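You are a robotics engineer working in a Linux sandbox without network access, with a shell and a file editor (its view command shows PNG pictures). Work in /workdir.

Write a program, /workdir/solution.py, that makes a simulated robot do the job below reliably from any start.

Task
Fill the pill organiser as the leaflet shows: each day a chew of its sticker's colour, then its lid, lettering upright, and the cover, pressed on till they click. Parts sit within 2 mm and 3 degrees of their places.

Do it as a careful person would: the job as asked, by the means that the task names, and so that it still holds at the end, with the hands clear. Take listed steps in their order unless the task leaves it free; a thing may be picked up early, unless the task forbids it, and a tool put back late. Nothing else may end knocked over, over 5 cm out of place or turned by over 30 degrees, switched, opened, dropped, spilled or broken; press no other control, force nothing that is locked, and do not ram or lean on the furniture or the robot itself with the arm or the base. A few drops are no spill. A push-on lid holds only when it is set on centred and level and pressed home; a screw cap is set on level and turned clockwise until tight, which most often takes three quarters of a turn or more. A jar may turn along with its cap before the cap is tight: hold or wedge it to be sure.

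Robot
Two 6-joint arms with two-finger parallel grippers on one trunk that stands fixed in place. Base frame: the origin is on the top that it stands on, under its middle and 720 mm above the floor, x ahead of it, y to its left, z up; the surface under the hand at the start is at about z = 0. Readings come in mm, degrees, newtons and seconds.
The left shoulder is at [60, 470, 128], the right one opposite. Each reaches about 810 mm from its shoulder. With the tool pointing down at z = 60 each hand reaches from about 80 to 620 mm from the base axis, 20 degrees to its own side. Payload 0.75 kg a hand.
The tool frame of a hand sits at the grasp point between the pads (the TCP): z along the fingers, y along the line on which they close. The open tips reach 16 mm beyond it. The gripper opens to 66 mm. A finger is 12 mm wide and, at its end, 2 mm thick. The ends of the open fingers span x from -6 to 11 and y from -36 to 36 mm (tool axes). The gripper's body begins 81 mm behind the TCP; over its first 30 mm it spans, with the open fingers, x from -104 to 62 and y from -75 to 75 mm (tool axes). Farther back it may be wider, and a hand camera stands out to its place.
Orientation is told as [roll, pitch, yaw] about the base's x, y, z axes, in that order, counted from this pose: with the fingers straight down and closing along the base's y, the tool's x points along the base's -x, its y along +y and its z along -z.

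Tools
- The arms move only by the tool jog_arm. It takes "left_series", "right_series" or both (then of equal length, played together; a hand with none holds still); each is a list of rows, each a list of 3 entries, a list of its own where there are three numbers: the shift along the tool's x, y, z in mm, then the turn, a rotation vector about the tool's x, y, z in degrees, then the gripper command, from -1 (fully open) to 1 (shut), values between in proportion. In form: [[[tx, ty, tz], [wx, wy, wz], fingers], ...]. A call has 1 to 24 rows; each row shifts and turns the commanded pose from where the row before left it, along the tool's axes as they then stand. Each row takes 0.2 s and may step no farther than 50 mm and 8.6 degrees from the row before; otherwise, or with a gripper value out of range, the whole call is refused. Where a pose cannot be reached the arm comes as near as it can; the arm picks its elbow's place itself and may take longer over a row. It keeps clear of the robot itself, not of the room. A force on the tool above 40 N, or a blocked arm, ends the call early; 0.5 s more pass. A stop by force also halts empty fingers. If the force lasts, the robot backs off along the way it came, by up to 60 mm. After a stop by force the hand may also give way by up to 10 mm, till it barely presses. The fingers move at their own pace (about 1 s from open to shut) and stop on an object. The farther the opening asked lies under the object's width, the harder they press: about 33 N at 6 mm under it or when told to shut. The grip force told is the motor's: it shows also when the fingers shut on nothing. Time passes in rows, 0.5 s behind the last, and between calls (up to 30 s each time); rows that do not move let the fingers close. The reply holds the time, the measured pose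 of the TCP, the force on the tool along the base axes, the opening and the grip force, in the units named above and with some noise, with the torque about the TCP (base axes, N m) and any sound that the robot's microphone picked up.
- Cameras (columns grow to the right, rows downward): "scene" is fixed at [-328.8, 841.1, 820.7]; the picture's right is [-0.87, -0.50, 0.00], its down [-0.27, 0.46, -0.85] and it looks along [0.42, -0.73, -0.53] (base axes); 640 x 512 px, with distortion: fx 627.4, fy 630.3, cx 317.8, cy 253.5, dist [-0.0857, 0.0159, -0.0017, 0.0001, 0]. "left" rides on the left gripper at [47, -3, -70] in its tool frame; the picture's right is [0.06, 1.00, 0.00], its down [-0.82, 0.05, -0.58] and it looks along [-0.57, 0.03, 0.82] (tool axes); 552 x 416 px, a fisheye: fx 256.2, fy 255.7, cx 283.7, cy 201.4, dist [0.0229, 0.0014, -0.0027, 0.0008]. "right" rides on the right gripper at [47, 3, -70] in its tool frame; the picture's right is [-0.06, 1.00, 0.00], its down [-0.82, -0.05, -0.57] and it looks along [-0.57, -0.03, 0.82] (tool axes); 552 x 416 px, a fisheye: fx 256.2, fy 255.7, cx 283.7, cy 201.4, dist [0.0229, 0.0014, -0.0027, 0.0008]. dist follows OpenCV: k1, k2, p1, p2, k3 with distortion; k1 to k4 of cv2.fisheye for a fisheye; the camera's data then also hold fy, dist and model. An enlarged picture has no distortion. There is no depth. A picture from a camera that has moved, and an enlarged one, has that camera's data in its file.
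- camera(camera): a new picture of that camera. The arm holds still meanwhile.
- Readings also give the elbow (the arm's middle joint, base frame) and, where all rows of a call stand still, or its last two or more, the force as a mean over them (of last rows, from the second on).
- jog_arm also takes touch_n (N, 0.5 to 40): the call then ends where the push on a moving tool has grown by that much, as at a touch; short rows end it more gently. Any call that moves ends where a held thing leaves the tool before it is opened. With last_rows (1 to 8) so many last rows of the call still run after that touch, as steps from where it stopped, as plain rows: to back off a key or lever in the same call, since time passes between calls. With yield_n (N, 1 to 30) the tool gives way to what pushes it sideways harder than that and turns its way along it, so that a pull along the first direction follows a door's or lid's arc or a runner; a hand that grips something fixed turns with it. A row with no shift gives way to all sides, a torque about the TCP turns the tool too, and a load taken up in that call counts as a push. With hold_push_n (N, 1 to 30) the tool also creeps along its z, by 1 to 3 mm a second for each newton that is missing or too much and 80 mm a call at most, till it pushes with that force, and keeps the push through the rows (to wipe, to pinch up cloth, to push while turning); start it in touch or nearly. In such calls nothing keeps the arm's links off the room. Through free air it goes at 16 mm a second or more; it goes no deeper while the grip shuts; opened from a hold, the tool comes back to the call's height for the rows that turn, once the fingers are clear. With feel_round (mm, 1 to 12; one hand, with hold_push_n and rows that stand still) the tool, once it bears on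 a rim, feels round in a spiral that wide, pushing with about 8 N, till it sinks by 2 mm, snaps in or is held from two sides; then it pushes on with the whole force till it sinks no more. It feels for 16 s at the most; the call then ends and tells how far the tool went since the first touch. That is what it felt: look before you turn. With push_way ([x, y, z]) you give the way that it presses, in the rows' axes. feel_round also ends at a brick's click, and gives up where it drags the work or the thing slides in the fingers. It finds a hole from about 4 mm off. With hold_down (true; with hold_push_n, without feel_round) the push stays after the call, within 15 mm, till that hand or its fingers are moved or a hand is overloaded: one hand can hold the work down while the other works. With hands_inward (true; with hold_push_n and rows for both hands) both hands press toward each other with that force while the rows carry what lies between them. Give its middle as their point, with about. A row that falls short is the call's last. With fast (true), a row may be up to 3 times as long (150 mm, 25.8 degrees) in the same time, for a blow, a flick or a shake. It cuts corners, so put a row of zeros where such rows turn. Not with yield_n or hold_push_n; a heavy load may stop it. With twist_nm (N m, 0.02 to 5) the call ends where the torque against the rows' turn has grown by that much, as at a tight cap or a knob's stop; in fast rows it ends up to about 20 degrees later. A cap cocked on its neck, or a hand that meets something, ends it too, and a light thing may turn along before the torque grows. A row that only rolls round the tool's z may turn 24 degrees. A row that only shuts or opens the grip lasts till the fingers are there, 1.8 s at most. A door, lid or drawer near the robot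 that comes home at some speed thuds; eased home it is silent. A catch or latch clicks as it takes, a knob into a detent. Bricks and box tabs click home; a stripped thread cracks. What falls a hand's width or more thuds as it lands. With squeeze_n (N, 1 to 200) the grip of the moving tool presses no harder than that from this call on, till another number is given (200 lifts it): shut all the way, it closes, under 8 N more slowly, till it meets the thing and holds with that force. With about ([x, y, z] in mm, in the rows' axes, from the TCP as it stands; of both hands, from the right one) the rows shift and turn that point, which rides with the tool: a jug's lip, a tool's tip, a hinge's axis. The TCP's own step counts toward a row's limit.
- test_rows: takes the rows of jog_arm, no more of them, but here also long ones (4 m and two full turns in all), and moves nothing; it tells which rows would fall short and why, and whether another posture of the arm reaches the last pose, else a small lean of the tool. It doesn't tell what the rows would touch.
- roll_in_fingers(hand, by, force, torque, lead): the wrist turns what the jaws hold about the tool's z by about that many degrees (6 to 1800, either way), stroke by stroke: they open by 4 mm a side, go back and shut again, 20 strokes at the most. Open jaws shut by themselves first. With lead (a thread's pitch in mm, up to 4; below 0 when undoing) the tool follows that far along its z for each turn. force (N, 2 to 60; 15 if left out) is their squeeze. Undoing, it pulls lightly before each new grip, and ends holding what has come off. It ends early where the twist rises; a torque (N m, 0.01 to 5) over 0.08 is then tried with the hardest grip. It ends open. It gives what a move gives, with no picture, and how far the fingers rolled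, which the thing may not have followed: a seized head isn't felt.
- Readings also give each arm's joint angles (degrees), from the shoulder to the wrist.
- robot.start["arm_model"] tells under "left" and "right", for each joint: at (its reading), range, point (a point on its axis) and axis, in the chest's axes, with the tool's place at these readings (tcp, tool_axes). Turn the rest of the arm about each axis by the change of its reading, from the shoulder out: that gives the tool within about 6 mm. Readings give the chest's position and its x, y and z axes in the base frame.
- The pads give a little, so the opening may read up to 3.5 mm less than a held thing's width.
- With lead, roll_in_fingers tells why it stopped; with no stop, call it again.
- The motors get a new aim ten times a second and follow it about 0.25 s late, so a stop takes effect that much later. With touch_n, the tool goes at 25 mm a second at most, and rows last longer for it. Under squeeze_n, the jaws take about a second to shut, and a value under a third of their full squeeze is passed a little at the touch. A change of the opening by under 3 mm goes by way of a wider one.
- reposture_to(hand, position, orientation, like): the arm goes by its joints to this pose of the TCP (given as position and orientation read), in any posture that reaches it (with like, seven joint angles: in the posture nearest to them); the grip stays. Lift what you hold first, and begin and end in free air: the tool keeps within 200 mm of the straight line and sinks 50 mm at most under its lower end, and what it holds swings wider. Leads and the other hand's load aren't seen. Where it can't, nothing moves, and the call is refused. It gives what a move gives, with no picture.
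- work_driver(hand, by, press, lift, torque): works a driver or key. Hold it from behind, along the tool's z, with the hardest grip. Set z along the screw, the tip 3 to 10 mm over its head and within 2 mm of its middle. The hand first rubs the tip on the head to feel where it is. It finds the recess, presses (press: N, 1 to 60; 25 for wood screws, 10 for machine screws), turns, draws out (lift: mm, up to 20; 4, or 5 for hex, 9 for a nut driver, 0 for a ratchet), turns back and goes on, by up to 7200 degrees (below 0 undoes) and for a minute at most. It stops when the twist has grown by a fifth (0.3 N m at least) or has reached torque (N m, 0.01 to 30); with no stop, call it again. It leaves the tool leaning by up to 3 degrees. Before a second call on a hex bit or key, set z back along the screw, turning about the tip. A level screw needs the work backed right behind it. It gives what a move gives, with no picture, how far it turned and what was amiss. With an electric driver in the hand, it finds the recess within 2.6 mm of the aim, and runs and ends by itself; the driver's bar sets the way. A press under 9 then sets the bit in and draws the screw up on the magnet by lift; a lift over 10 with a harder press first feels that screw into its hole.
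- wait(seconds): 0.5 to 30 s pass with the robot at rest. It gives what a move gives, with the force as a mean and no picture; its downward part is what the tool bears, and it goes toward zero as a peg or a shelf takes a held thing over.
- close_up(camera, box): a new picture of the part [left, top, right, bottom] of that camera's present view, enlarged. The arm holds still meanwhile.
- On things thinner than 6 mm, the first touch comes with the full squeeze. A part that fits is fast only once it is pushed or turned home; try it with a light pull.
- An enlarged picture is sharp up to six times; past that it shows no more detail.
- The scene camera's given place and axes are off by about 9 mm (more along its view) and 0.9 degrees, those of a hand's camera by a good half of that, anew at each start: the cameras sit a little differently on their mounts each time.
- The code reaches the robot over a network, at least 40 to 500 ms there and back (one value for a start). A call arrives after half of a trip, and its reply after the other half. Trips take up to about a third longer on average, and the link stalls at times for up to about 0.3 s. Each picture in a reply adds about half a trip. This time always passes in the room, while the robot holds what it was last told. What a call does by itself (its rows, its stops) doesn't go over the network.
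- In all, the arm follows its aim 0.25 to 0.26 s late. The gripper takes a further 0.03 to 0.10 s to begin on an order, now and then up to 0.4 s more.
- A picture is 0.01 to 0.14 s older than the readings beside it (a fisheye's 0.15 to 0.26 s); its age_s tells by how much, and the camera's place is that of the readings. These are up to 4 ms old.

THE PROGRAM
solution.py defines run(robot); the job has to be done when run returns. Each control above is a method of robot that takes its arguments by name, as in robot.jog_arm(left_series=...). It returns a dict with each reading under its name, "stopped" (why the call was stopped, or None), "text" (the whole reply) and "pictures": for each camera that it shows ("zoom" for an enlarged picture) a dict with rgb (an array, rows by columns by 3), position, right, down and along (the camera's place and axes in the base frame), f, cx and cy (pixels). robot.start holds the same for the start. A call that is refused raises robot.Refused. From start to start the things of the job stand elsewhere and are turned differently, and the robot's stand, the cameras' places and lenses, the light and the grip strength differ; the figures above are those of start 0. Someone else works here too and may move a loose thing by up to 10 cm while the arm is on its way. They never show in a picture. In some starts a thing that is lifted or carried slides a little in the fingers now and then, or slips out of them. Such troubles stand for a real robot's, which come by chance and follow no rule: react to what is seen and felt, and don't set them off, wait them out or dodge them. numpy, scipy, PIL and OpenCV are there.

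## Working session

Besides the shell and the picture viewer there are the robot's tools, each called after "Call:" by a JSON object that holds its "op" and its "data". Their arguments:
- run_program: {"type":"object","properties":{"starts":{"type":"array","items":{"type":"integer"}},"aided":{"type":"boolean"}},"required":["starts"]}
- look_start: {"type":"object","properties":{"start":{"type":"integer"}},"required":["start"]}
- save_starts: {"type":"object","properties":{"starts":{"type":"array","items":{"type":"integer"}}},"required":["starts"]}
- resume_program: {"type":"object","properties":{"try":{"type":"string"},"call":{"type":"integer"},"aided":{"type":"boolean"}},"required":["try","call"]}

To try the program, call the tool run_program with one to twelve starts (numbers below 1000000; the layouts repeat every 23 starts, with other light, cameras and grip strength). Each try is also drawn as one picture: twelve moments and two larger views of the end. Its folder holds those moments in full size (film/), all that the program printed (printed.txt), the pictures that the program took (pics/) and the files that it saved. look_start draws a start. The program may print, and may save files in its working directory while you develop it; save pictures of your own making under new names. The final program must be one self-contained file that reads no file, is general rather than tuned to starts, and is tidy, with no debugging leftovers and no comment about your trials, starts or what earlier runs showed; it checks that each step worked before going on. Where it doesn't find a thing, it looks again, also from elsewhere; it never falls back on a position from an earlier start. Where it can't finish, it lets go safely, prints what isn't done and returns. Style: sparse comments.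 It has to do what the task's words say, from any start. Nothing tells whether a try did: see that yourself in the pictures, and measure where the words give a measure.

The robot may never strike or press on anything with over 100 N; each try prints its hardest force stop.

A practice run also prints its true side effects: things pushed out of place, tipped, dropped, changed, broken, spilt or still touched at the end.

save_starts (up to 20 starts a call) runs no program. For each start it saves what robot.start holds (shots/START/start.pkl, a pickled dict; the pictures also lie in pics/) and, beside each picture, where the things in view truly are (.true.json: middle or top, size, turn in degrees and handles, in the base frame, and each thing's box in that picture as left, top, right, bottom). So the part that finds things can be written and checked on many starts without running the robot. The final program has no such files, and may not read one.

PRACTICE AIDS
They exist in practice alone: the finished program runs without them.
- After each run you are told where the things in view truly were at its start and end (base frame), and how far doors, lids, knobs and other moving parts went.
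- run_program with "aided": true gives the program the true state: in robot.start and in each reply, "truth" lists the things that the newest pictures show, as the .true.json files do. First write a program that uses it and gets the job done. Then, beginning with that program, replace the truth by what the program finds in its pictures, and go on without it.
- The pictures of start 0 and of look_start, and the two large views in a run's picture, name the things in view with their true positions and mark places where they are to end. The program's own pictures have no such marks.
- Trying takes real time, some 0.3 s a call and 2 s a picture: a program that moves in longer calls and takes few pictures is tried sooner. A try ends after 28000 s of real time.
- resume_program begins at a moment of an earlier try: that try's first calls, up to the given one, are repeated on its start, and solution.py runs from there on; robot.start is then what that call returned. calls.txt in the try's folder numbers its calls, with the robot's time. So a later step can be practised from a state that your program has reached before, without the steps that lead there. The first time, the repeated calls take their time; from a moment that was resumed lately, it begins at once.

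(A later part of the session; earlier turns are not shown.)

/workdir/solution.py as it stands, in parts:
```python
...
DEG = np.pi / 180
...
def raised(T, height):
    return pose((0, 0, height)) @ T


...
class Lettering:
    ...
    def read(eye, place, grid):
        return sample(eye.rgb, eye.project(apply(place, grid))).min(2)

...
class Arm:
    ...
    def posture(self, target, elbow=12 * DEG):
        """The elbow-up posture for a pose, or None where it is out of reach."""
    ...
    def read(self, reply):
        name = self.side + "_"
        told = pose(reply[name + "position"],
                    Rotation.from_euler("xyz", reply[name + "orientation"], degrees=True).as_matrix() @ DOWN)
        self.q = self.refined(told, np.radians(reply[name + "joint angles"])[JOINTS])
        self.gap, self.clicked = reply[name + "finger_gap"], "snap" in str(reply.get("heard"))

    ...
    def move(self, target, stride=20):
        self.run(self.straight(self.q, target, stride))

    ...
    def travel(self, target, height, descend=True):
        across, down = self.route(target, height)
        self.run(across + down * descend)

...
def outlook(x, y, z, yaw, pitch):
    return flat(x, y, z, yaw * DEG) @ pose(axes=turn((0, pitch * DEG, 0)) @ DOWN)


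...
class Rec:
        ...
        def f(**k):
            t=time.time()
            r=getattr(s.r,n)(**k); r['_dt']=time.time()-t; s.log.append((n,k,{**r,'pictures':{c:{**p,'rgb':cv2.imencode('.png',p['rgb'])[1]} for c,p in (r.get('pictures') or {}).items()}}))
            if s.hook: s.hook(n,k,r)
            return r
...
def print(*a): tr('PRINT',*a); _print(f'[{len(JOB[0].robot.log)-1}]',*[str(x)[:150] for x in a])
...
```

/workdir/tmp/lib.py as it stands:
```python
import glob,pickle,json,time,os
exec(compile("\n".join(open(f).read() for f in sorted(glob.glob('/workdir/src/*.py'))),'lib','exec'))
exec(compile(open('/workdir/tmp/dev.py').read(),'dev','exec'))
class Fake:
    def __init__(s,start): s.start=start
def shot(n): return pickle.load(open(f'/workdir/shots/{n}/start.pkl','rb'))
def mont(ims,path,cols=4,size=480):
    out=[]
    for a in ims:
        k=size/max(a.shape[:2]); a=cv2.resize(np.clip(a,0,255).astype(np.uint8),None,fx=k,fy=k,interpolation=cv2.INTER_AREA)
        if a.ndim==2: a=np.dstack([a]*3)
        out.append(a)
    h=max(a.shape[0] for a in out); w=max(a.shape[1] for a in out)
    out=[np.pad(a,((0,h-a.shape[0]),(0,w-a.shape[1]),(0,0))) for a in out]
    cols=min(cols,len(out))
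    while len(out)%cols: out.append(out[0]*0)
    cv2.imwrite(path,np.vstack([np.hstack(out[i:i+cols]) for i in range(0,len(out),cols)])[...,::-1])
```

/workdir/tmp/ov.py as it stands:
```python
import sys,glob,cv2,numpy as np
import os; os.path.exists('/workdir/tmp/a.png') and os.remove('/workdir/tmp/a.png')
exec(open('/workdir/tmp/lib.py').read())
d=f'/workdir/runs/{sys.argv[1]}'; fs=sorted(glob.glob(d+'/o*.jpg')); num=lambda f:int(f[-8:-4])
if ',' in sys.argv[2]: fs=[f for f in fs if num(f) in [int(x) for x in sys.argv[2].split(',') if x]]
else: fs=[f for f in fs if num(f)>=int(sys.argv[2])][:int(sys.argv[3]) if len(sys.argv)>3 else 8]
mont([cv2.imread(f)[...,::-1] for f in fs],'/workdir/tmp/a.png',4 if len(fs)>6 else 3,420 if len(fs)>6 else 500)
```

View /workdir/tmp/a.png

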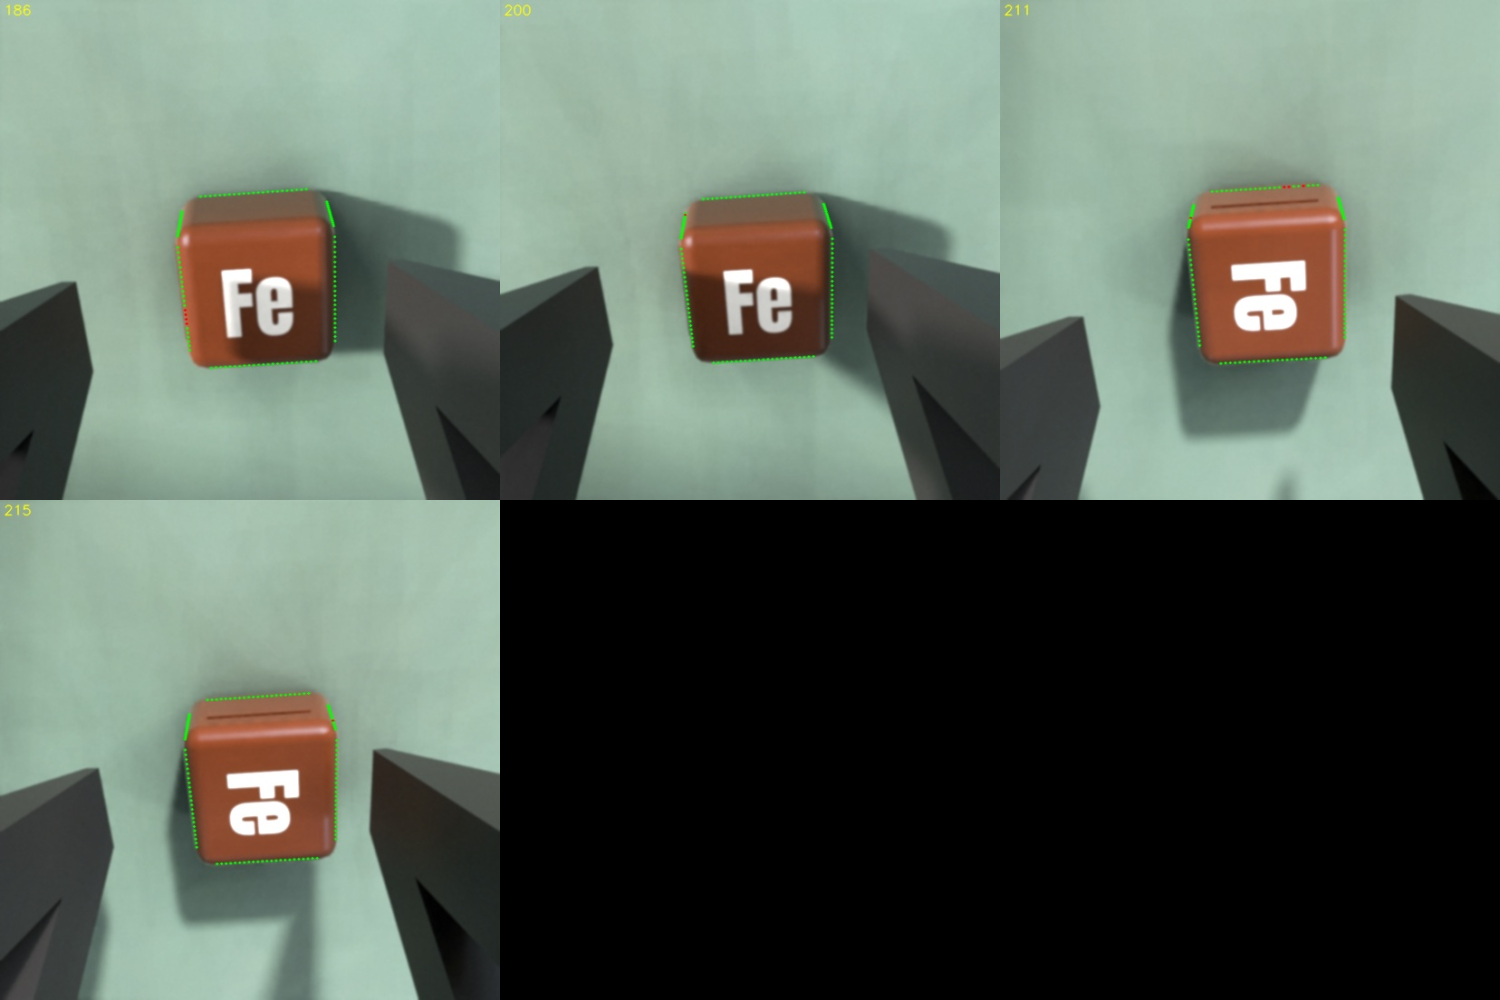

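```bash
cd /workdir; python3 tmp/ov.py 024_start29 1,2,80,200,215,249,; sed -n 1,40p runs/024_start29/trace.txt | cut -c1-200; grep -n "grip \|PLAN" runs/024_start29/trace.txt | head -20
```

```text
[2] TOUR 1
[43]   org True 0.65 723 [-0.   0.  -0.1 -0.1  0.1 -0. ]
[43]   org True 0.78 550 [-5.7 -9.5 -0.3 -1.2  1.4  0.3]
[43]   org True 0.88 814 [ 4.2  5.2  1.7 -0.  -0.1  0.1]
[43]   org True 0.87 577 [ 1.4  4.2 -0.4  0.7  2.4  0.1]
[43]   org True 0.67 435 [ 1.3  4.  -3.2  1.   1.4  0.8]
[43]   org True 0.84 107 [-1.  -1.5  0.8  0.3 -0.   0.1]
[43]   org True 0.79 80 [-0.1  0.2  0.4  0.2  0.  -0.3]
[43]   org True 0.62 407 [-0.1  0.2  0.5  0.4  0.1  0.1]
[43]   org True 0.91 788 [ 0.5  2.1  1.3  0.  -1.1 -0.1]
[43]   org True 0.97 1043 [ 1.  -1.6  0.6 -0.6  0.4 -0. ]
[43]   org True 0.88 641 [ 0.4 -0.9  0.7 -0.2  2.   0. ]
[43]   org True 0.69 481 [ 2.9 -5.3 -5.4 -0.4  1.6 -0.1]
[43]   org True 0.95 528 [-0.6 -0.1 -2.8  0.2 -0.6 -0. ]
[43] SURVEY [320.7 -86.7   0.    0.    0.    0.9] ['pink', 'brown', 'pink', 'green', 'brown', 'pink', 'green'] [('Friday lid', 302, -363, 0.55), ('brown chew', 324, 137, 0.96), ('Sunday lid', 197, -19
[43] PLAN pink chew left (0, 0) [419.9 135.3  45. ] -> [331.   21.4   9.   90.9]
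[48]   measure pink chew 0.96 113 [ 0.5 -0.1 -0.2  0.1 -0.7  2.5]
[50]   measure pink chew 1.00 124 [ 0.1  0.1 -0.   0.1  0.1  0.2]
[52]   settle 0.39
[55]   settle 0.47
[56]   measure pink chew 0.97 121 [0.2 0.1 0.1 0.1 0.  0. ]
[57]   fingers 0.0 gap 17.3 moved [-0.1 -1.7 -0.7  0.4 -0.1 -0.1] elbow 78
[57]   grip pink chew 17.3 [ 0.5  0.  -0.2  0.  -0.5  0. ]
[59]   letter 0.99 [-0.2  0.1  0.1  0.2 -0.   0.1]
[59]   org True 0.82 371 [-0.2 -0.4 -0.4  0.2  0.5 -0.1]
[59]   on seat [-1.9 -1.3 35.9 -0.7 -0.1  0.1]
[61]   letter 0.99 [0.  0.  0.1 0.  0.4 0.3]
[61]   org True 0.83 330 [ 0.1 -0.   0.3 -0.1 -0.1  0. ]
[61]   on seat [ 1.8 -2.2  6.3 -0.1  0.3  0.9]
[62]   settle 0.69
[63]   settle 0.31
[64]   letter 0.88 [-0.   0.  -0.   0.  -0.1 -0. ]
[64]   org True 0.73 252 [-0.3  0.2 -0.3  0.   0.2 -0. ]
[64]   on seat [-0.2 -0.5  0.3  0.3  0.6 -0.2]
[65]   fingers 20.5 gap 20.4 moved [-0.1  0.6  0.5 -0.2  0.1  0. ] elbow 69
[67]   org True 0.85 394 [ 0.5  0.1  0.1  0.   0.2 -0.2]
[67]   letter 0.87 [ 0.3  0.9 -0.  -0.   0.2 -0.4]
[67] SEEN pink chew 0 [ 0.2  0.9 -0.  -0.   0.2 -0.4] 
[67] DONE chew 0
[67] PLAN brown chew left (0, 0) [324.4 137.7  45. ] -> [331.9 -14.9   9.   90.9]
16:[43] PLAN pink chew left (0, 0) [419.9 135.3  45. ] -> [331.   21.4   9.   90.9]
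23:[57]   grip pink chew 17.3 [ 0.5  0.  -0.2  0.  -0.5  0. ]
40:[67] PLAN brown chew left (0, 0) [324.4 137.7  45. ] -> [331.9 -14.9   9.   90.9]
47:[81]   grip brown chew 17.3 [ 0.2  0.  -0.4  0.  -0.3  0. ]
68:[93] PLAN pink chew left (0, 8) [387.8  94.9  90. ] -> [332.9 -51.2   9.   90.8]
75:[115]   grip pink chew 17.3 [-0.4  0.  -1.3  0.   0.7  0. ]
80:[127]   grip pink chew 17.7 [-1.   0.   0.   0.   0.4  0. ]
97:[144] PLAN green chew left (0, 8) [413.5 178.6  63.4] -> [333.5 -87.3   9.   90.8]
104:[160]   grip green chew 17.3 [ 1.4  0.  -0.4  0.  -0.8  0. ]
121:[177] PLAN brown chew right (0, 0) [145.7 -16.3  -0. ] -> [ 334.2 -123.7    9.    90.8]
130:[204] PLAN brown chew right (0, 0) [143.1 -20.4  90. ] -> [ 334.2 -123.6    9.    90.8]
139:[219] PLAN brown chew right (0, 0) [148.2 -20.6 180. ] -> [ 334.3 -123.6    9.    90.8]
148:[237] PLAN brown chew right (0, 8) [147.9 -15.5  90. ] -> [ 334.3 -123.6    9.    90.8]
159:[290] PLAN brown chew right (0, 8) [148.4 -17.7 180. ] -> [ 334.3 -123.6    9.    90.8]
170:[346] PLAN brown chew right (0, 8) [148.1 -17.   -0. ] -> [ 334.2 -123.6    9.    90.8]
```

View /workdir/tmp/a.png

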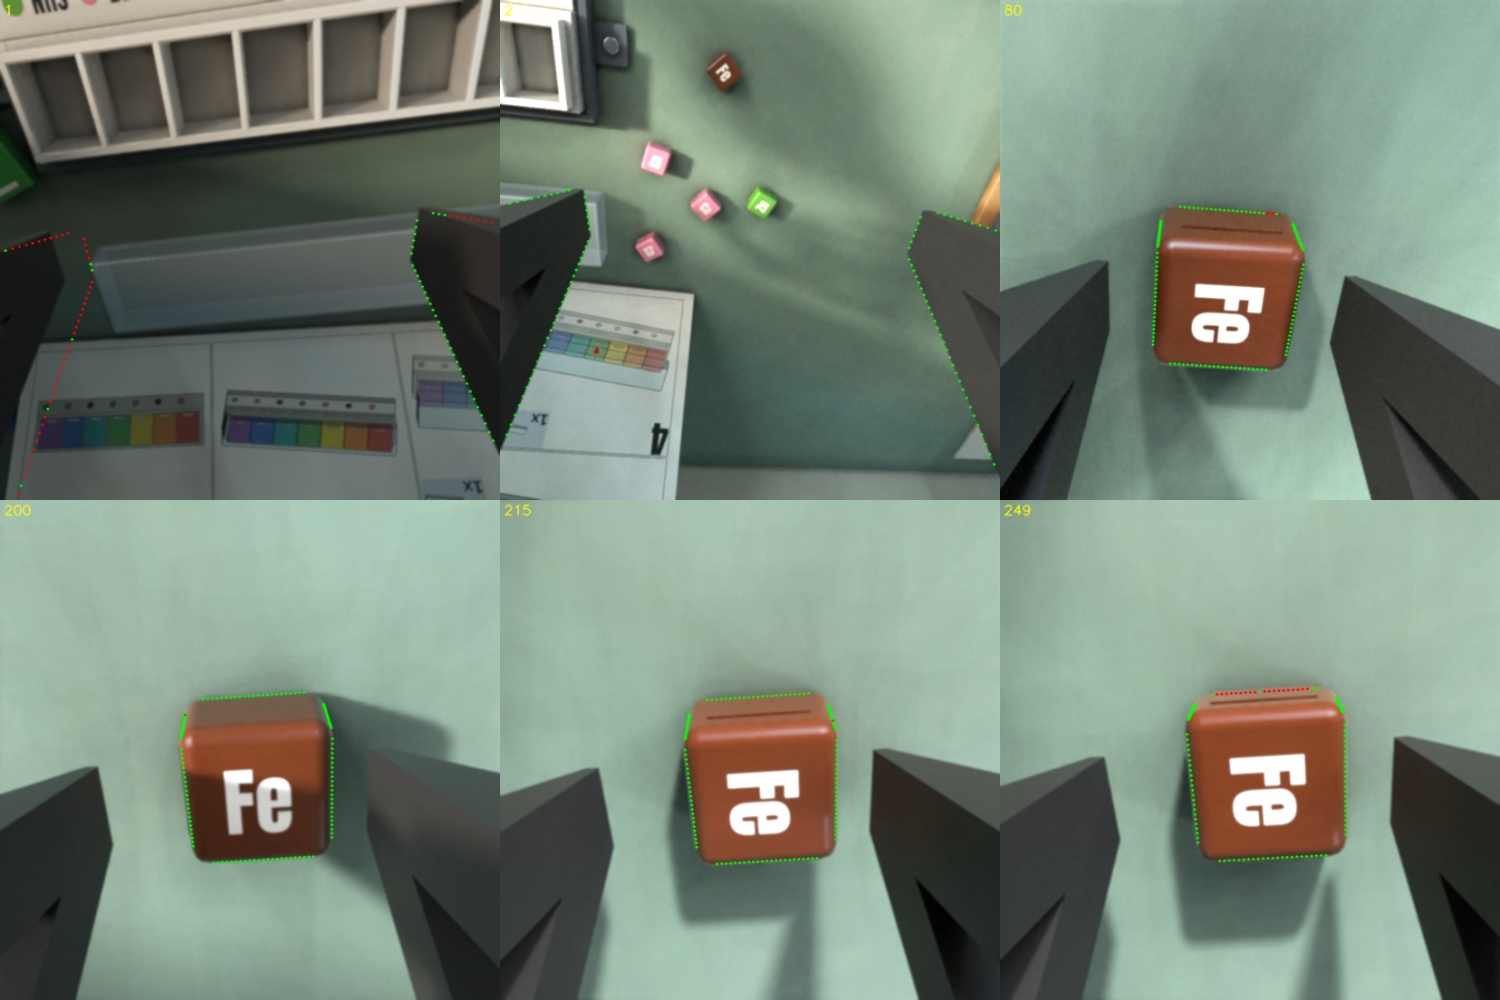

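```bash
cd /workdir; python3 tmp/ov.py 024_start28 1,2,528,530,545,548,552,; cp tmp/a.png tmp/b.png; python3 tmp/ov.py 024_start35 1,2,390,392,404,408,; sed -n 351,365p runs/024_start28/trace.txt; sed -n 293,310p runs/024_start35/trace.txt; cat tmp/t26.py
```

```text
[541] PRINT the Sunday lid was missed
[542]   fingers 4.0 gap 3.9 moved [-0.5 -0.2  0.1  0.  -0.1 -0. ] elbow 93
[544] TOUR 2
[569]   REFUSED left taken
[582] PLAN Sunday lid right (0, 0) [ 442.1 -323.4   90. ] -> [ 330.9 -250.3   29.   -90.5]
[588]   measure Sunday lid 0.88 194 [-0.3  0.3  0.2 -0.   0.2  0. ]
[590]   measure Sunday lid 0.98 212 [ 0.  -0.1 -0.2 -0.1  0.  -0.2]
[592]   settle 1.13
[594]   settle 0.36
[595]   fingers 0.0 gap 46.8 moved [-0.4 -0.2  0.   0.  -0.2 -0.1] elbow 102
[595]   grip Sunday lid 46.8 [-0.6  0.   0.4  0.   0.2  0. ]
[598]   measure Sunday lid 0.95 176 [-0.   0.   0.6 -0.5  0.2 -0.3]
[598]   org True 0.96 98 [ 0.9  1.   0.2  0.3  0.6 -0.1]
[598]   on seat [-0.7  0.6 14.2  0.   0.2 -0.4]
[602]   settle 0.39
[401] PRINT the Monday lid was missed
[402]   fingers 4.0 gap 3.9 moved [-0.1  0.1 -0.1  0.  -0.   0. ] elbow 119
[404] TOUR 2
[444] PLAN Monday lid right (0, 15) [ 336.3 -348.6   11.3] -> [327.5  15.8  29.  -90.4]
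[450]   measure Monday lid 0.90 160 [-0.3  0.2  0.8 -0.2  0.1  0.7]
[452]   measure Monday lid 0.88 156 [ 0.6  0.3 -0.1 -0.2  0.1  0. ]
[454]   settle 0.64
[456]   settle 0.67
[457]   fingers 0.0 gap 47.0 moved [-0.1  0.4 -0.  -0.2  0.  -0.1] elbow 115
[457]   grip Monday lid 47.0 [-0.3  0.   0.8  0.  -0.4  0. ]
[459]   measure Monday lid 0.96 160 [-0.5  0.1  1.2 -0.  -2.7  0.2]
[459]   org True 0.92 257 [-0.2 -0.  -1.3  0.7 -0.2  0. ]
[459]   on seat [ 0.   1.7 11.2  0.2 -4.   0.4]
[462]   settle 0.42
[464]   EVENT snap stopped in row 3 (right hand): it sank and bears again, or is held from two sides; the commanded pose is now the measured one
[465]   fingers 61.0 gap 61.0 moved [-0.5  1.3 -0.5 -0.1 -0.   0.2] elbow 79
[467]   org True 0.88 252 [-1.5  0.5  0.5 -0.3  0.   0.1]
[467]   measure Monday lid 0.77 157 [ 0.3  0.1  0.4  0.  -0.  -0.3]
exec(open('/workdir/tmp/lib.py').read()); import sys
L=pickle.load(open(f'/workdir/runs/{sys.argv[1]}/log.pkl','rb')); side=sys.argv[2]; a,b=int(sys.argv[3]),int(sys.argv[4])
arm=Arm(Fake(L[0][2]),side); np.set_printoptions(precision=2)
cmd=None; qp=None
for i,(n,k,r) in enumerate(L[:b+1]):
    if side+'_position' not in r: continue
    arm.read(r)
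    if cmd is None or r.get('stopped'): cmd=arm.chain(arm.q)[0]
    elif n=='jog_arm' and side+'_series' in k:
        for t,w,g in k[side+'_series']: cmd=cmd@step(np.r_[t,np.radians(w)])
    qc=arm.solve(cmd,arm.q,lambda q:arm.chain(q)[0])
    if i>=a: print(i,n[:3],len(k.get(side+'_series',[])),r['clock'],'dq',(arm.q-qp)/DEG,'cmd-q',(qc-arm.q)/DEG,'z',r[side+'_position'][2])
    qp=arm.q
```

View /workdir/tmp/b.png

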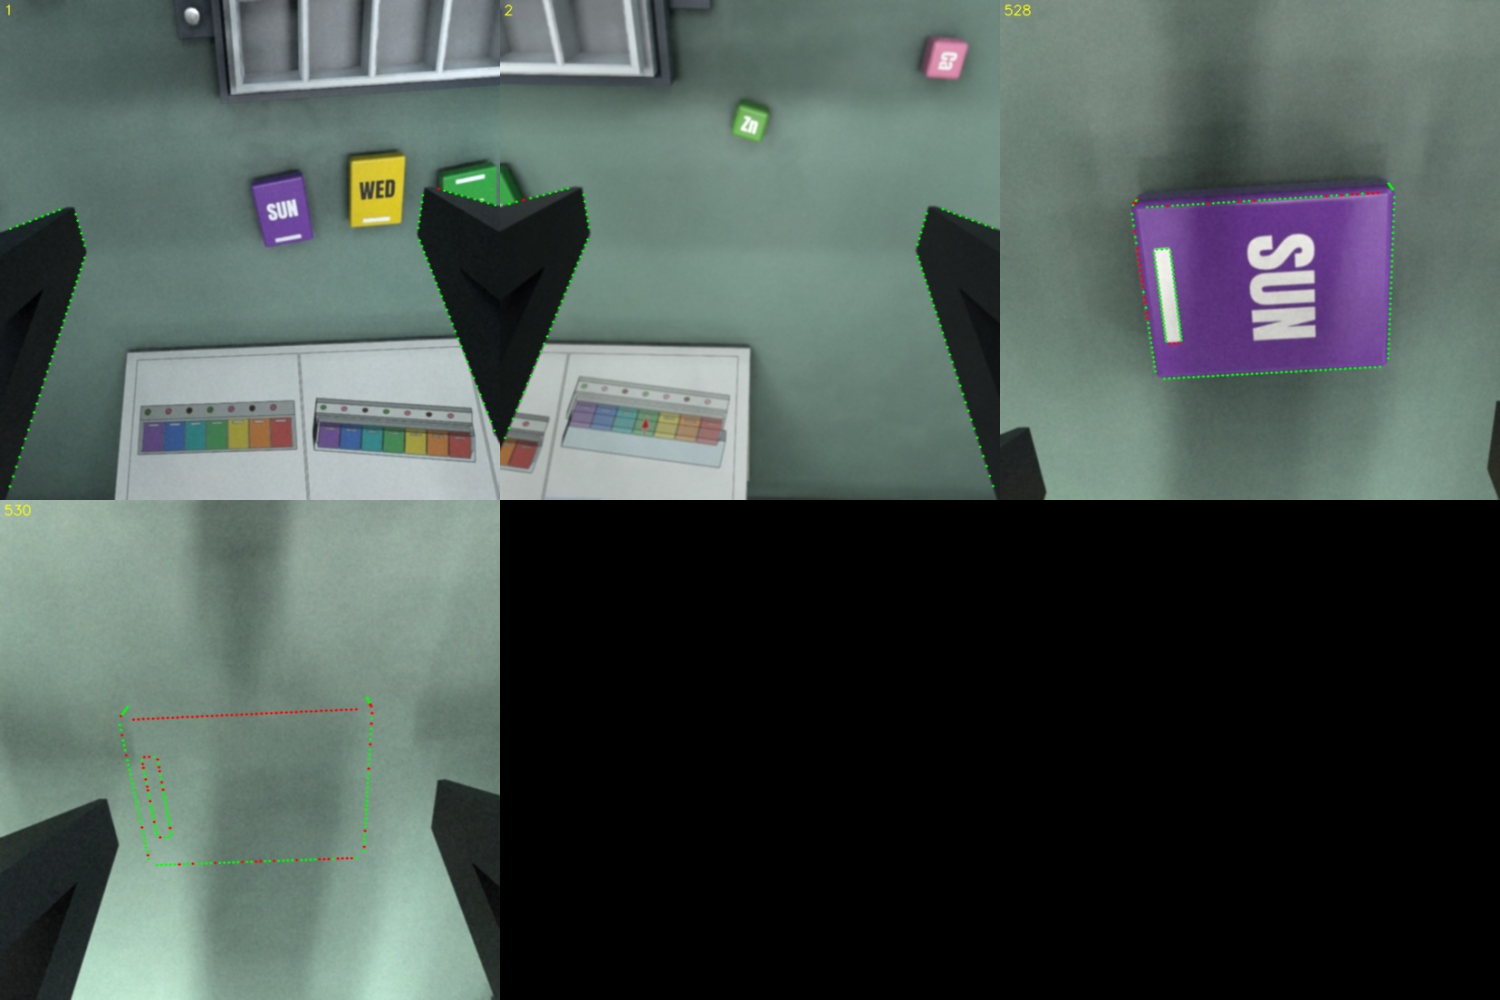

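View /workdir/tmp/a.png

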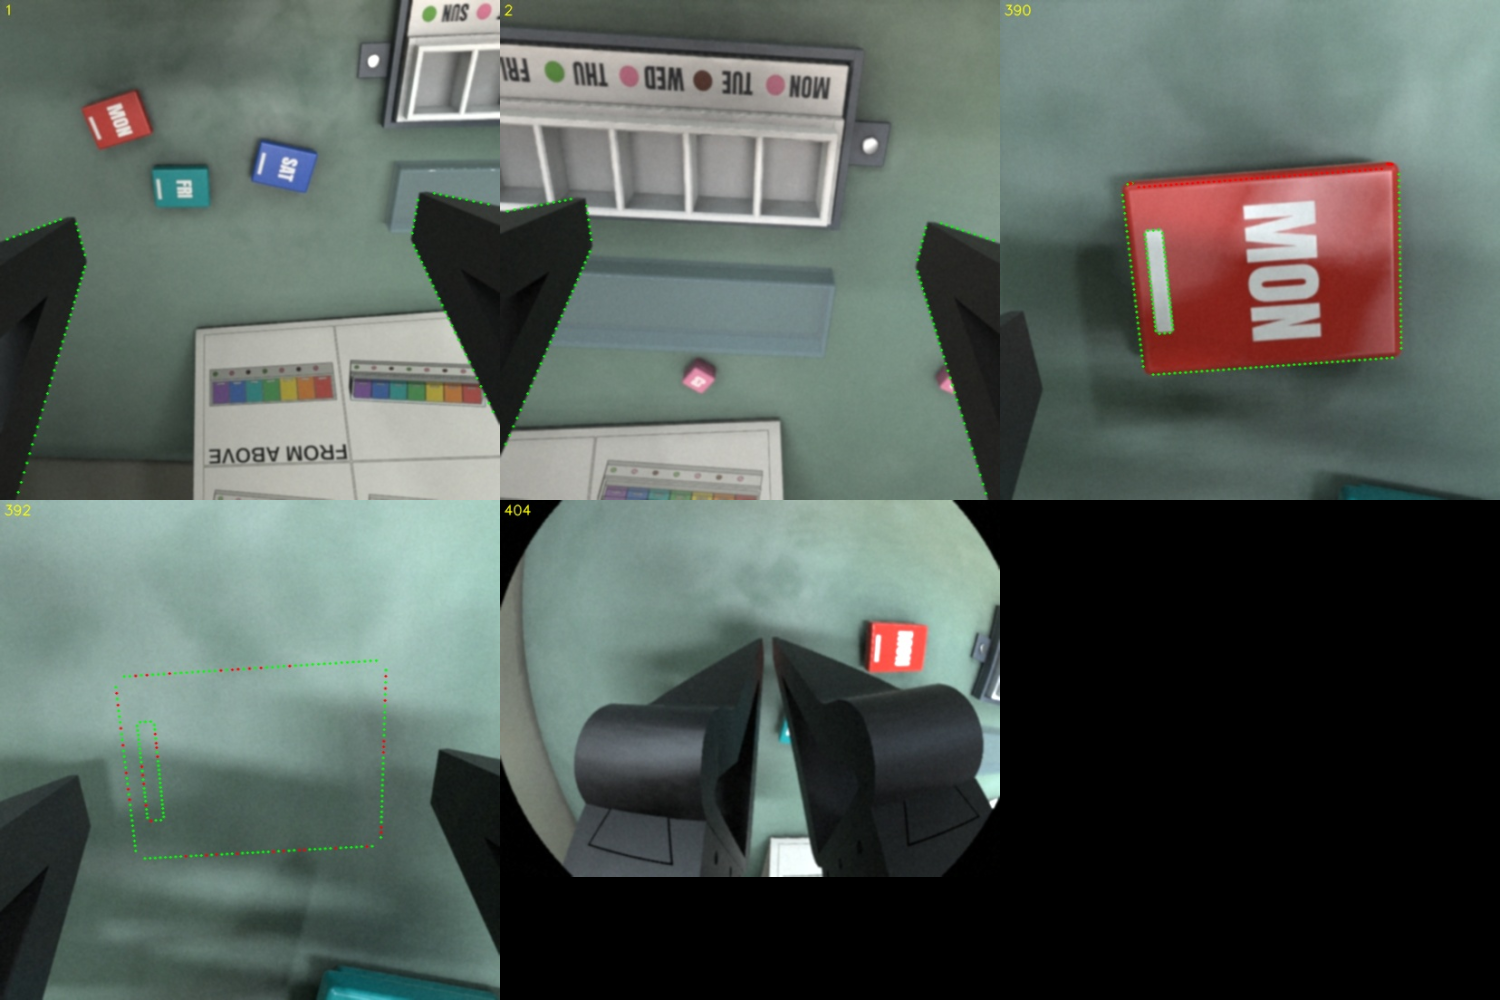

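```bash
cd /workdir; sed -n 268,296p runs/024_start24/trace.txt; python3 tmp/t26.py 024_start24 right 388 413
```

```text
[376]   settle 0.66
[377]   letter 0.96 [ 1.  -0.2 -0.7  0.9  2.6 -0.5]
[377]   org True 0.63 294 [0.1 0.  0.2 0.1 0.2 0.1]
[377]   on seat [ 0.7  0.6 -1.1  0.   2.4 -0.5]
[378]   fingers 20.9 gap 20.7 moved [-0.  -0.1  0.   0.  -0.  -0. ] elbow 94
[380]   org True 0.81 354 [ 0.2 -0.1  0.4 -0.2  0.1 -0. ]
[380]   letter 0.98 [ 0.8  0.6 -0.9  0.4  2.2 -0.1]
[380] SEEN brown chew 4 [ 0.3  0.7 -0.9  0.4  2.2 -0.1] 
[380] DONE chew 4
[380] PLAN pink chew right (0, 8) [247.6 105.1 -63.4] -> [ 326.7 -163.1    9.    89.4]
[386]   measure pink chew 0.98 122 [-0.2  0.6  1.6 -0.5  0.1 -0.9]
[388]   measure pink chew 0.98 122 [ 0.  -0.1 -1.3 -0.3  0.1  0. ]
[389]   settle 1.27
[396]   settle 0.69
[397]   measure pink chew 1.00 124 [-0.3 -0.2 -0.2  0.1  0.  -0. ]
[398]   fingers 0.0 gap 17.3 moved [ 1.5  1.1 -3.7 -0.3  0.3 -0. ] elbow 33
[398]   grip pink chew 17.3 [ 0.5  0.  -4.1  0.   0.2  0. ]
[399]   fingers 31.0 gap 31.3 moved [-0.3 -0.7  0.9  0.2 -0.   0. ] elbow 33
[409]   settle 2.91
[410]   measure pink chew 1.00 124 [-0.1  0.5  0.   0.1  0.   0.2]
[411]   fingers 0.0 gap 0.0 moved [ 0.9  0.4 -3.7 -0.1  0.1 -0. ] elbow 32
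[411] PRINT the pink chew was missed
[412]   fingers 4.0 gap 4.4 moved [-0.7 -0.5  2.1  0.1 -0.   0. ] elbow 33
[414] TOUR 2
[454] PLAN pink chew right (0, 8) [ 250.2  106.  -153.4] -> [ 326.7 -163.1    9.    89.4]
[461]   measure pink chew 1.00 124 [ 0.3 -0.1 -1.8  0.9 -0.5 -0.6]
[463]   measure pink chew 1.00 124 [-1.7 -1.1  1.3 -0.3 -0.4 -0.3]
[465]   settle 1.2
[476]   settle 3.72
389 jog 5 618.4 dq [ 0.03 -0.09  1.28  0.   -2.25  0.01] cmd-q [-0.1  -1.   -0.45  0.38  0.41 -0.32] z 33.4
390 jog 4 619.9 dq [-0.    1.13 -2.04 -0.27  1.18 -0.23] cmd-q [-0.08 -0.01  0.26  0.55 -0.23 -0.38] z 32.4
391 jog 5 621.5 dq [ 0.01  0.42  0.05  0.52  0.15 -0.  ] cmd-q [-0.05 -0.19  0.42  0.36 -0.14 -0.26] z 27.7
392 jog 5 623.2 dq [-0.04  0.38  0.25 -0.12  0.28 -0.09] cmd-q [-0.1  -0.33  0.3   0.46 -0.33 -0.26] z 22.1
393 jog 5 624.9 dq [ 0.03  0.39 -1.2   0.08  0.44  0.08] cmd-q [-0.12 -0.92  1.24  0.34 -0.79 -0.28] z 24.5
394 jog 5 626.5 dq [-0.   -0.01  0.25 -0.43  0.02 -0.07] cmd-q [-0.05 -1.1   1.08  0.56 -0.73 -0.14] z 23.1
395 jog 5 628.2 dq [ 0.02 -0.01  0.37  0.22 -0.24  0.46] cmd-q [-0.05 -1.2   0.57  0.55 -0.39 -0.34] z 21.2
396 jog 5 629.9 dq [-0.01 -0.05 -0.6  -0.01  0.47 -0.46] cmd-q [-0.09 -1.21  0.78  0.54 -0.58 -0.35] z 24.9
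398 jog 2 632.3 dq [-0.01 -0.07 -0.57  0.02  0.23  0.03] cmd-q [-0.08 -1.14  1.35  0.52 -0.81 -0.38] z 28.8
399 jog 2 633.5 dq [-0.01  0.    0.18  0.14 -0.03 -0.04] cmd-q [-0.06 -1.14  1.18  0.38 -0.79 -0.34] z 27.8
400 jog 5 635.2 dq [ 0.02 -0.02  0.94 -0.02 -0.64  0.06] cmd-q [-0.09 -0.58  0.34  0.39 -0.17 -0.36] z 23.0
401 jog 5 636.9 dq [-0.02  0.03  0.28 -0.08 -0.12 -0.03] cmd-q [-0.07 -0.93  0.    0.46 -0.1  -0.28] z 21.1
402 jog 5 638.5 dq [ 0.01 -0.   -0.63 -0.05  0.43 -0.04] cmd-q [-0.03 -1.08  0.28  0.48 -0.37 -0.23] z 24.5
403 jog 5 640.2 dq [ 0.   -0.09 -0.04 -0.02 -0.31  0.43] cmd-q [-0.01 -1.07  0.44  0.47 -0.33 -0.42] z 25.8
404 jog 5 641.9 dq [-0.01  0.61 -2.03  0.09  1.51 -0.24] cmd-q [ 0.02 -1.35  2.5   0.34 -1.64 -0.43] z 30.2
405 jog 5 643.5 dq [-0.   -0.02  1.71 -0.2  -0.72 -0.  ] cmd-q [ 0.03 -0.85  0.87  0.57 -0.73 -0.4 ] z 21.0
406 jog 5 645.2 dq [ 0.03  0.01 -0.96  0.33  0.27 -0.04] cmd-q [ 0.   -1.28  1.5   0.45 -0.96 -0.35] z 26.3
407 jog 5 646.9 dq [-0.02 -0.12  1.96  0.04 -1.19 -0.06] cmd-q [-0.1  -1.01 -0.37  0.4   0.3  -0.31] z 17.0
408 jog 5 648.5 dq [-0.02  0.09 -1.74 -0.11  1.06  0.  ] cmd-q [-0.02 -1.42  0.27  0.3  -0.02 -0.23] z 25.4
409 jog 5 650.2 dq [ 0.11 -0.1  -0.32 -0.2   0.21  0.07] cmd-q [-0.11 -1.08  0.69  0.52 -0.26 -0.35] z 28.1
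411 jog 2 653.2 dq [-0.01  0.   -0.72  0.    0.58  0.04] cmd-q [-0.1  -1.08  1.4   0.52 -0.84 -0.39] z 31.9
412 jog 2 654.4 dq [-0.01 -0.16  0.73  0.07 -0.48 -0.05] cmd-q [-0.09 -0.92  0.68  0.44 -0.36 -0.34] z 29.7
413 jog 10 657.1 dq [ -0.03   1.93 -14.22  -0.03  11.66   0.97] cmd-q [-0.1   0.1  -0.11  0.59  0.12  0.17] z 84.2
```

```bash
cd /workdir; python3 tmp/t26.py 024_start24 right 548 566; grep -h "settle" runs/024_*/trace.txt | awk '{print $3}' | sort -n | awk '{a[NR]=$1} END{print NR, a[int(NR*.5)], a[int(NR*.9)], a[int(NR*.97)], a[int(NR*.99)], a[NR]}'; grep -h "fingers 0.0" runs/024_*/trace.txt | sed 's/.*moved//' | tr -d '[]' | awk '{z=$3<0?-$3:$3; e=int($8/15)*15; n[e]++; s[e]+=z; if(z>m[e])m[e]=z} END{for(e in n) print e, n[e], s[e]/n[e], m[e]}' | sort -n
```

```text
548 jog 7 890.5 dq [  0.75  -7.66  21.63  -0.32 -15.94   0.79] cmd-q [-0.17 -1.28 -0.6   0.9   0.45 -0.66] z 36.8
550 jog 5 892.5 dq [ 0.02 -0.19  1.49 -0.12 -1.62 -0.5 ] cmd-q [-0.29 -0.6  -1.46  0.51  1.05 -0.47] z 31.1
551 jog 5 894.2 dq [-0.06  0.13 -1.58 -0.12  1.14 -0.06] cmd-q [-0.27 -0.85  0.05  0.39 -0.16 -0.39] z 38.2
552 jog 5 895.9 dq [ 0.   -0.23  1.39 -0.22 -0.93 -0.03] cmd-q [-0.32 -0.24 -0.53  0.66  0.13 -0.24] z 33.1
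553 jog 4 897.4 dq [-0.57  2.27 -1.56  1.29  0.58 -0.24] cmd-q [-0.17  0.45 -0.65  0.43  0.3  -0.3 ] z 17.8
554 jog 5 899.0 dq [-0.01  0.43 -2.1   0.31  1.58 -0.24] cmd-q [-0.05 -0.49  0.38  0.52 -0.22 -0.25] z 24.5
555 jog 5 900.7 dq [-0.01 -0.07  0.99  0.25 -0.33 -0.02] cmd-q [-0.   -0.67 -0.58  0.52  0.31 -0.21] z 19.9
556 jog 5 902.4 dq [ 0.05  0.16 -1.52 -0.07  1.11  0.16] cmd-q [-0.03 -0.99  0.24  0.54 -0.43 -0.36] z 26.3
557 jog 5 904.1 dq [ 0.09 -0.02 -0.76  0.03  0.23  0.06] cmd-q [-0.09 -0.82  1.02  0.44 -0.85 -0.36] z 30.7
558 jog 5 905.8 dq [-0.01  0.17  0.15 -0.17  0.08 -0.03] cmd-q [-0.15 -0.65  0.91  0.59 -0.56 -0.27] z 27.9
559 jog 5 907.4 dq [-0.02  0.7   0.55 -0.06 -0.41 -0.02] cmd-q [-0.09 -1.04  0.38  0.55 -0.2  -0.24] z 17.5
560 jog 5 909.1 dq [ 0.   -0.06 -1.05  0.02  0.84 -0.02] cmd-q [-0.03 -1.26  0.33  0.46 -0.2  -0.08] z 23.7
561 jog 5 910.8 dq [ 0.01 -0.31  0.99  0.06 -0.62  0.06] cmd-q [-0.01 -1.1  -0.77  0.37  0.38 -0.09] z 21.7
562 jog 5 912.4 dq [ 0.    0.03 -1.26 -0.12  0.79  0.01] cmd-q [ 0.   -1.37  0.1   0.27 -0.28 -0.04] z 28.1
563 jog 5 914.1 dq [ 0.03 -0.02 -0.44 -0.19  0.09 -0.01] cmd-q [-0.01 -0.74  0.54  0.51 -0.38 -0.03] z 30.7
565 jog 2 916.9 dq [ 0.    0.02  0.01  0.14 -0.02 -0.01] cmd-q [-0.02 -0.76  0.54  0.37 -0.36 -0.02] z 30.5
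566 jog 2 918.2 dq [-0.   -0.02  0.12 -0.13 -0.25  0.01] cmd-q [-0.01 -0.74  0.41  0.5  -0.11 -0.03] z 30.1
415 0.75 1.9 3.18 4.27 12.65
30 15 1.79333 4.1
45 6 0.266667 0.6
60 9 0.222222 0.7
75 25 0.26 0.7
90 15 0.213333 1.5
105 24 0.220833 0.9
120 7 0.157143 0.4
135 10 0.14 0.3
```

```bash
cd /workdir; grep -H "fingers " runs/02[0-4]_*/trace.txt | sed 's/.trace.txt.*moved//; s/runs.//' | tr -d '[]' | awk '$9<56{print $1, $9, $4}' | sort -k1,1 -k2,2n | awk '{if($1!=p){printf "\n%s:",$1;p=$1} printf " %d/%s",$2,$3}'; echo; grep -h -A1 "settle [2-9]\|settle [1-9][0-9]" runs/024_*/trace.txt | grep -c settle; for s in 24 25 27 28 29 35; do echo $s $(grep "settle" runs/024_start$s/trace.txt | awk '$3>2{printf "%s%s ",$1,$3}'); done
```

```text
021_start0: 50/0.6 51/-0.1 55/0.6
021_start12: 40/-5.1 43/-4. 45/-5.1 47/-0.1 47/0.2 49/-0.2 49/-0.4 50/-0. 50/-0.2 51/0. 52/-0.5
022_start0: 47/-0. 47/-0. 47/-0. 47/-0. 47/-0. 47/-0.1 47/-0.1 47/-0.1 47/-0.1 47/-0.2 47/-0.2 47/-0.2 47/-0.3 47/-0.3 47/-0.7 47/-0.9 47/-2. 47/0. 47/0.1 47/0.1 47/1.1 48/-0. 48/-0. 48/-0. 48/-0. 48/-0.1 48/-0.1 48/-0.1 48/-0.1 48/-0.1 48/-0.2 48/-0.3 48/-0.4 48/-1. 48/0. 48/0. 48/0.1 48/0.2 48/0.3 48/0.8 48/2.1 49/-0. 49/-0.1 49/-0.1 49/-0.1 49/-0.1 49/-0.2 49/-0.3 49/-0.4 49/-0.4 49/-0.5 49/-2.5 49/0. 49/0. 49/0. 49/0.1 49/0.3 49/0.3 49/0.3 49/0.3 49/1.4 49/2.2 50/-0.2 50/-0.4 50/-0.4 50/-0.5 50/-0.6 50/-1.5 50/-1.7 50/0. 50/0.3 50/0.8 50/3.3 51/0.6
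023_start23: 37/0.2 47/-0.1 47/-1.5 48/-0.3 50/0.3 51/0. 55/0.
023_start24: 43/0.9 44/0. 46/-0.2 48/-0.3
023_start25: 35/-0.2 42/0.1 48/1.2 49/0.
023_start27: 47/-0. 49/-0. 51/-0.1
023_start35: 46/-0.1 48/0.9
024_start24: 30/-4.1 30/0. 31/0.2 31/0.4 32/-0.7 32/-1.8 32/-3.7 33/-3.2 33/-3.7 33/0.1 33/0.9 33/2.1 33/3. 40/2.1 41/-0. 41/0. 41/1.2 42/0.1 45/1.2 47/0.3
024_start25: 42/-0.3 49/0.2 53/-0.2 54/-0.3
024_start27: 48/0.4 49/0.1 50/-0. 50/-0.4 52/-0.
024_start28: 41/-0.1 41/-0.3 41/-1. 41/-1.7 41/-3.5 41/1.1 44/-1.9 44/0.1 45/2.7 51/0.2
024_start29: 28/-0.6 51/-0.4 54/0.
024_start35: 46/-0.1 51/-0.
34
24 [117]2.86 [119]3.27 [226]2.74 [228]3.95 [319]3.09 [339]2.9 [341]3.34 [348]3.36 [409]2.91 [476]3.72 [495]3.18 [563]5.21 [600]2.39 [602]2.44
25 [96]2.7 [124]3.87 [126]2.69 [243]2.12 [245]2.25
27 [131]4.27 [133]2.9 [249]2.24 [630]9.47 [633]12.65
28 [68]2.65 [200]2.03 [213]2.08
29
35 [119]2.07 [120]5.49 [159]2.68 [171]4.27 [173]2.8 [346]3.6
```

```bash
cd /workdir; cat > tmp/e40.py <<'EOF'
def run(robot):
    np.set_printoptions(precision=2,suppress=True,linewidth=200)
    L=Arm(robot,'left'); A=Arm(robot,'right')
    L.travel(outlook(300,420,250,0,0),130)
    def show(tag,f,n):
        out=[]
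        for i in range(n):
            r=f(); A.read(r); out.append((r['clock'],A.q[1]/DEG,A.q[2]/DEG,A.q[4]/DEG,r['right_position'][2]))
        o=np.array(out); print(tag,'dt',round(np.diff(o[:,0]).mean(),2),'elbow',o[:,2].mean().round(1),o[:,2]-o[:,2].mean(),'z',np.ptp(o[:,4]).round(1))
    for x,y in ((247,105),(270,55)):
        T=outlook(x,y,90,-63,8)
        A.travel(T,100)
        show('wait',lambda:robot.wait(seconds=0.5),8)
        show('zero',lambda:robot.jog_arm(right_series=[[[0,0,0],[0,0,0],-1]]),8)
        A.move(raised(T,-8))
        show('zero',lambda:robot.jog_arm(right_series=[[[0,0,0],[0,0,0],-1]]),8)
        show('wait',lambda:robot.wait(seconds=0.5),8)
        show('cam',lambda:robot.jog_arm(left_series=[[[0,0,0],[0,0,0],-1]]),8)
        show('zero3',lambda:robot.jog_arm(right_series=[[[0,0,0],[0,0,0],-1]]*4),8)
        show('sq',lambda:robot.jog_arm(right_series=[[[0,0,0],[0,0,0],-1]],squeeze_n=5),8)
EOF
cat src/*.py tmp/e40.py > solution.py
```

```text
(no output)
```

Call:
{"op": "run_program", "data": {"starts": [24]}}

```text
start 24: the program crashed; ended at 4 s after 1 calls; force stops 0; side effects: none; picture: runs/025_start24/film.png
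truly, at the start (base frame, mm): calcium chew middle [414.0, 141.0, 7.0], turned 129.0 degrees; iron chew middle [479.0, 79.0, 7.0], turned -35.0 degrees; calcium chew middle [250.0, 106.0, 7.0], turned 116.0 degrees; zinc chew middle [328.0, 137.0, 7.0], turned -13.0 degrees; iron chew middle [298.0, 90.0, 7.0], turned 137.0 degrees; calcium chew middle [164.0, 64.0, 7.0], turned -97.0 degrees; zinc chew middle [283.0, 249.0, 7.0], turned -161.0 degrees; monday lid middle [516.0, -401.0, 8.0], turned 30.0 degrees; tuesday lid middle [203.0, -277.0, 8.0], turned 90.0 degrees; wednesday lid middle [403.0, -488.0, 8.0], turned -127.0 degrees; thursday lid middle [366.0, -322.0, 8.0], turned 23.0 degrees; friday lid middle [122.0, -92.0, 8.0], turned -55.0 degrees; saturday lid middle [264.0, -370.0, 8.0], turned -128.0 degrees; sunday lid middle [188.0, -446.0, 8.0], turned -122.0 degrees; organiser cover middle [463.0, -138.0, 13.0], turned -82.0 degrees; pill organiser middle [318.0, -90.0, 20.0], turned -90.0 degrees
truly, at the end (base frame, mm): calcium chew middle [414.0, 141.0, 7.0], turned 129.0 degrees; iron chew middle [479.0, 79.0, 7.0], turned -35.0 degrees; calcium chew middle [250.0, 106.0, 7.0], turned 116.0 degrees; zinc chew middle [328.0, 137.0, 7.0], turned -13.0 degrees; iron chew middle [298.0, 90.0, 7.0], turned 137.0 degrees; calcium chew middle [164.0, 64.0, 7.0], turned -97.0 degrees; zinc chew middle [283.0, 249.0, 7.0], turned -161.0 degrees; monday lid middle [516.0, -401.0, 8.0], turned 30.0 degrees; tuesday lid middle [203.0, -277.0, 8.0], turned 90.0 degrees; wednesday lid middle [403.0, -488.0, 8.0], turned -127.0 degrees; thursday lid middle [366.0, -322.0, 8.0], turned 23.0 degrees; friday lid middle [122.0, -92.0, 8.0], turned -55.0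 degrees; saturday lid middle [264.0, -370.0, 8.0], turned -128.0 degrees; sunday lid middle [188.0, -446.0, 8.0], turned -122.0 degrees; organiser cover middle [463.0, -138.0, 13.0], turned -82.0 degrees; price ticket middle [230.0, 392.0, 29.0], turned -90.0 degrees
Traceback (most recent call last):
  File "solution.py", line 1622, in run
    A.travel(T,100)
    ~~~~~~~~^^^^^^^
  File "solution.py", line 898, in travel
    across, down = self.route(target, height)
                   ~~~~~~~~~~^^^^^^^^^^^^^^^^
  File "solution.py", line 867, in route
    raise Trouble(f"the {self.side} arm does not reach")
<run_path>.Trouble: the right arm does not reach
```

```bash
cd /workdir; sed -i 's/outlook(x,y,90,-63,8)/outlook(x,y,48,-115,z)/; s/for x,y in ((247,105),(270,55)):/for x,y,z in ((200,105,8),(200,85,8)):/; s/A.travel(T,100)/A.travel(T,75)/' tmp/e40.py; cat > tmp/q.py <<'EOF'
exec(open('/workdir/tmp/lib.py').read())
A=Arm(Fake(shot(1)),'right')
for x,y,yaw,p in ((200,105,-115,8),(200,105,-115,0),(200,105,-115,-8),(200,85,-115,8),(200,65,-115,8)):
    q=A.posture(outlook(x,y,48,yaw,p)); print(None if q is None else q/DEG)
EOF
python3 tmp/q.py; cat src/*.py tmp/e40.py > solution.py
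```

```text
[  76.9   49.3   46.9   -1.7   75.9 -167.9]
[  76.3   62.7   20.6   -0.    96.6 -168.7]
None
[  76.4   43.8   57.2   -1.7   71.1 -168.2]
[  75.9   39.2   65.7   -1.6   67.2 -168.6]
```

```bash
cd /workdir; sed -i 's/((200,105,8),(200,85,8))/((200,105,3.5),(200,105,8))/' tmp/e40.py; cat src/*.py tmp/e40.py > solution.py
```

```text
(no output)
```

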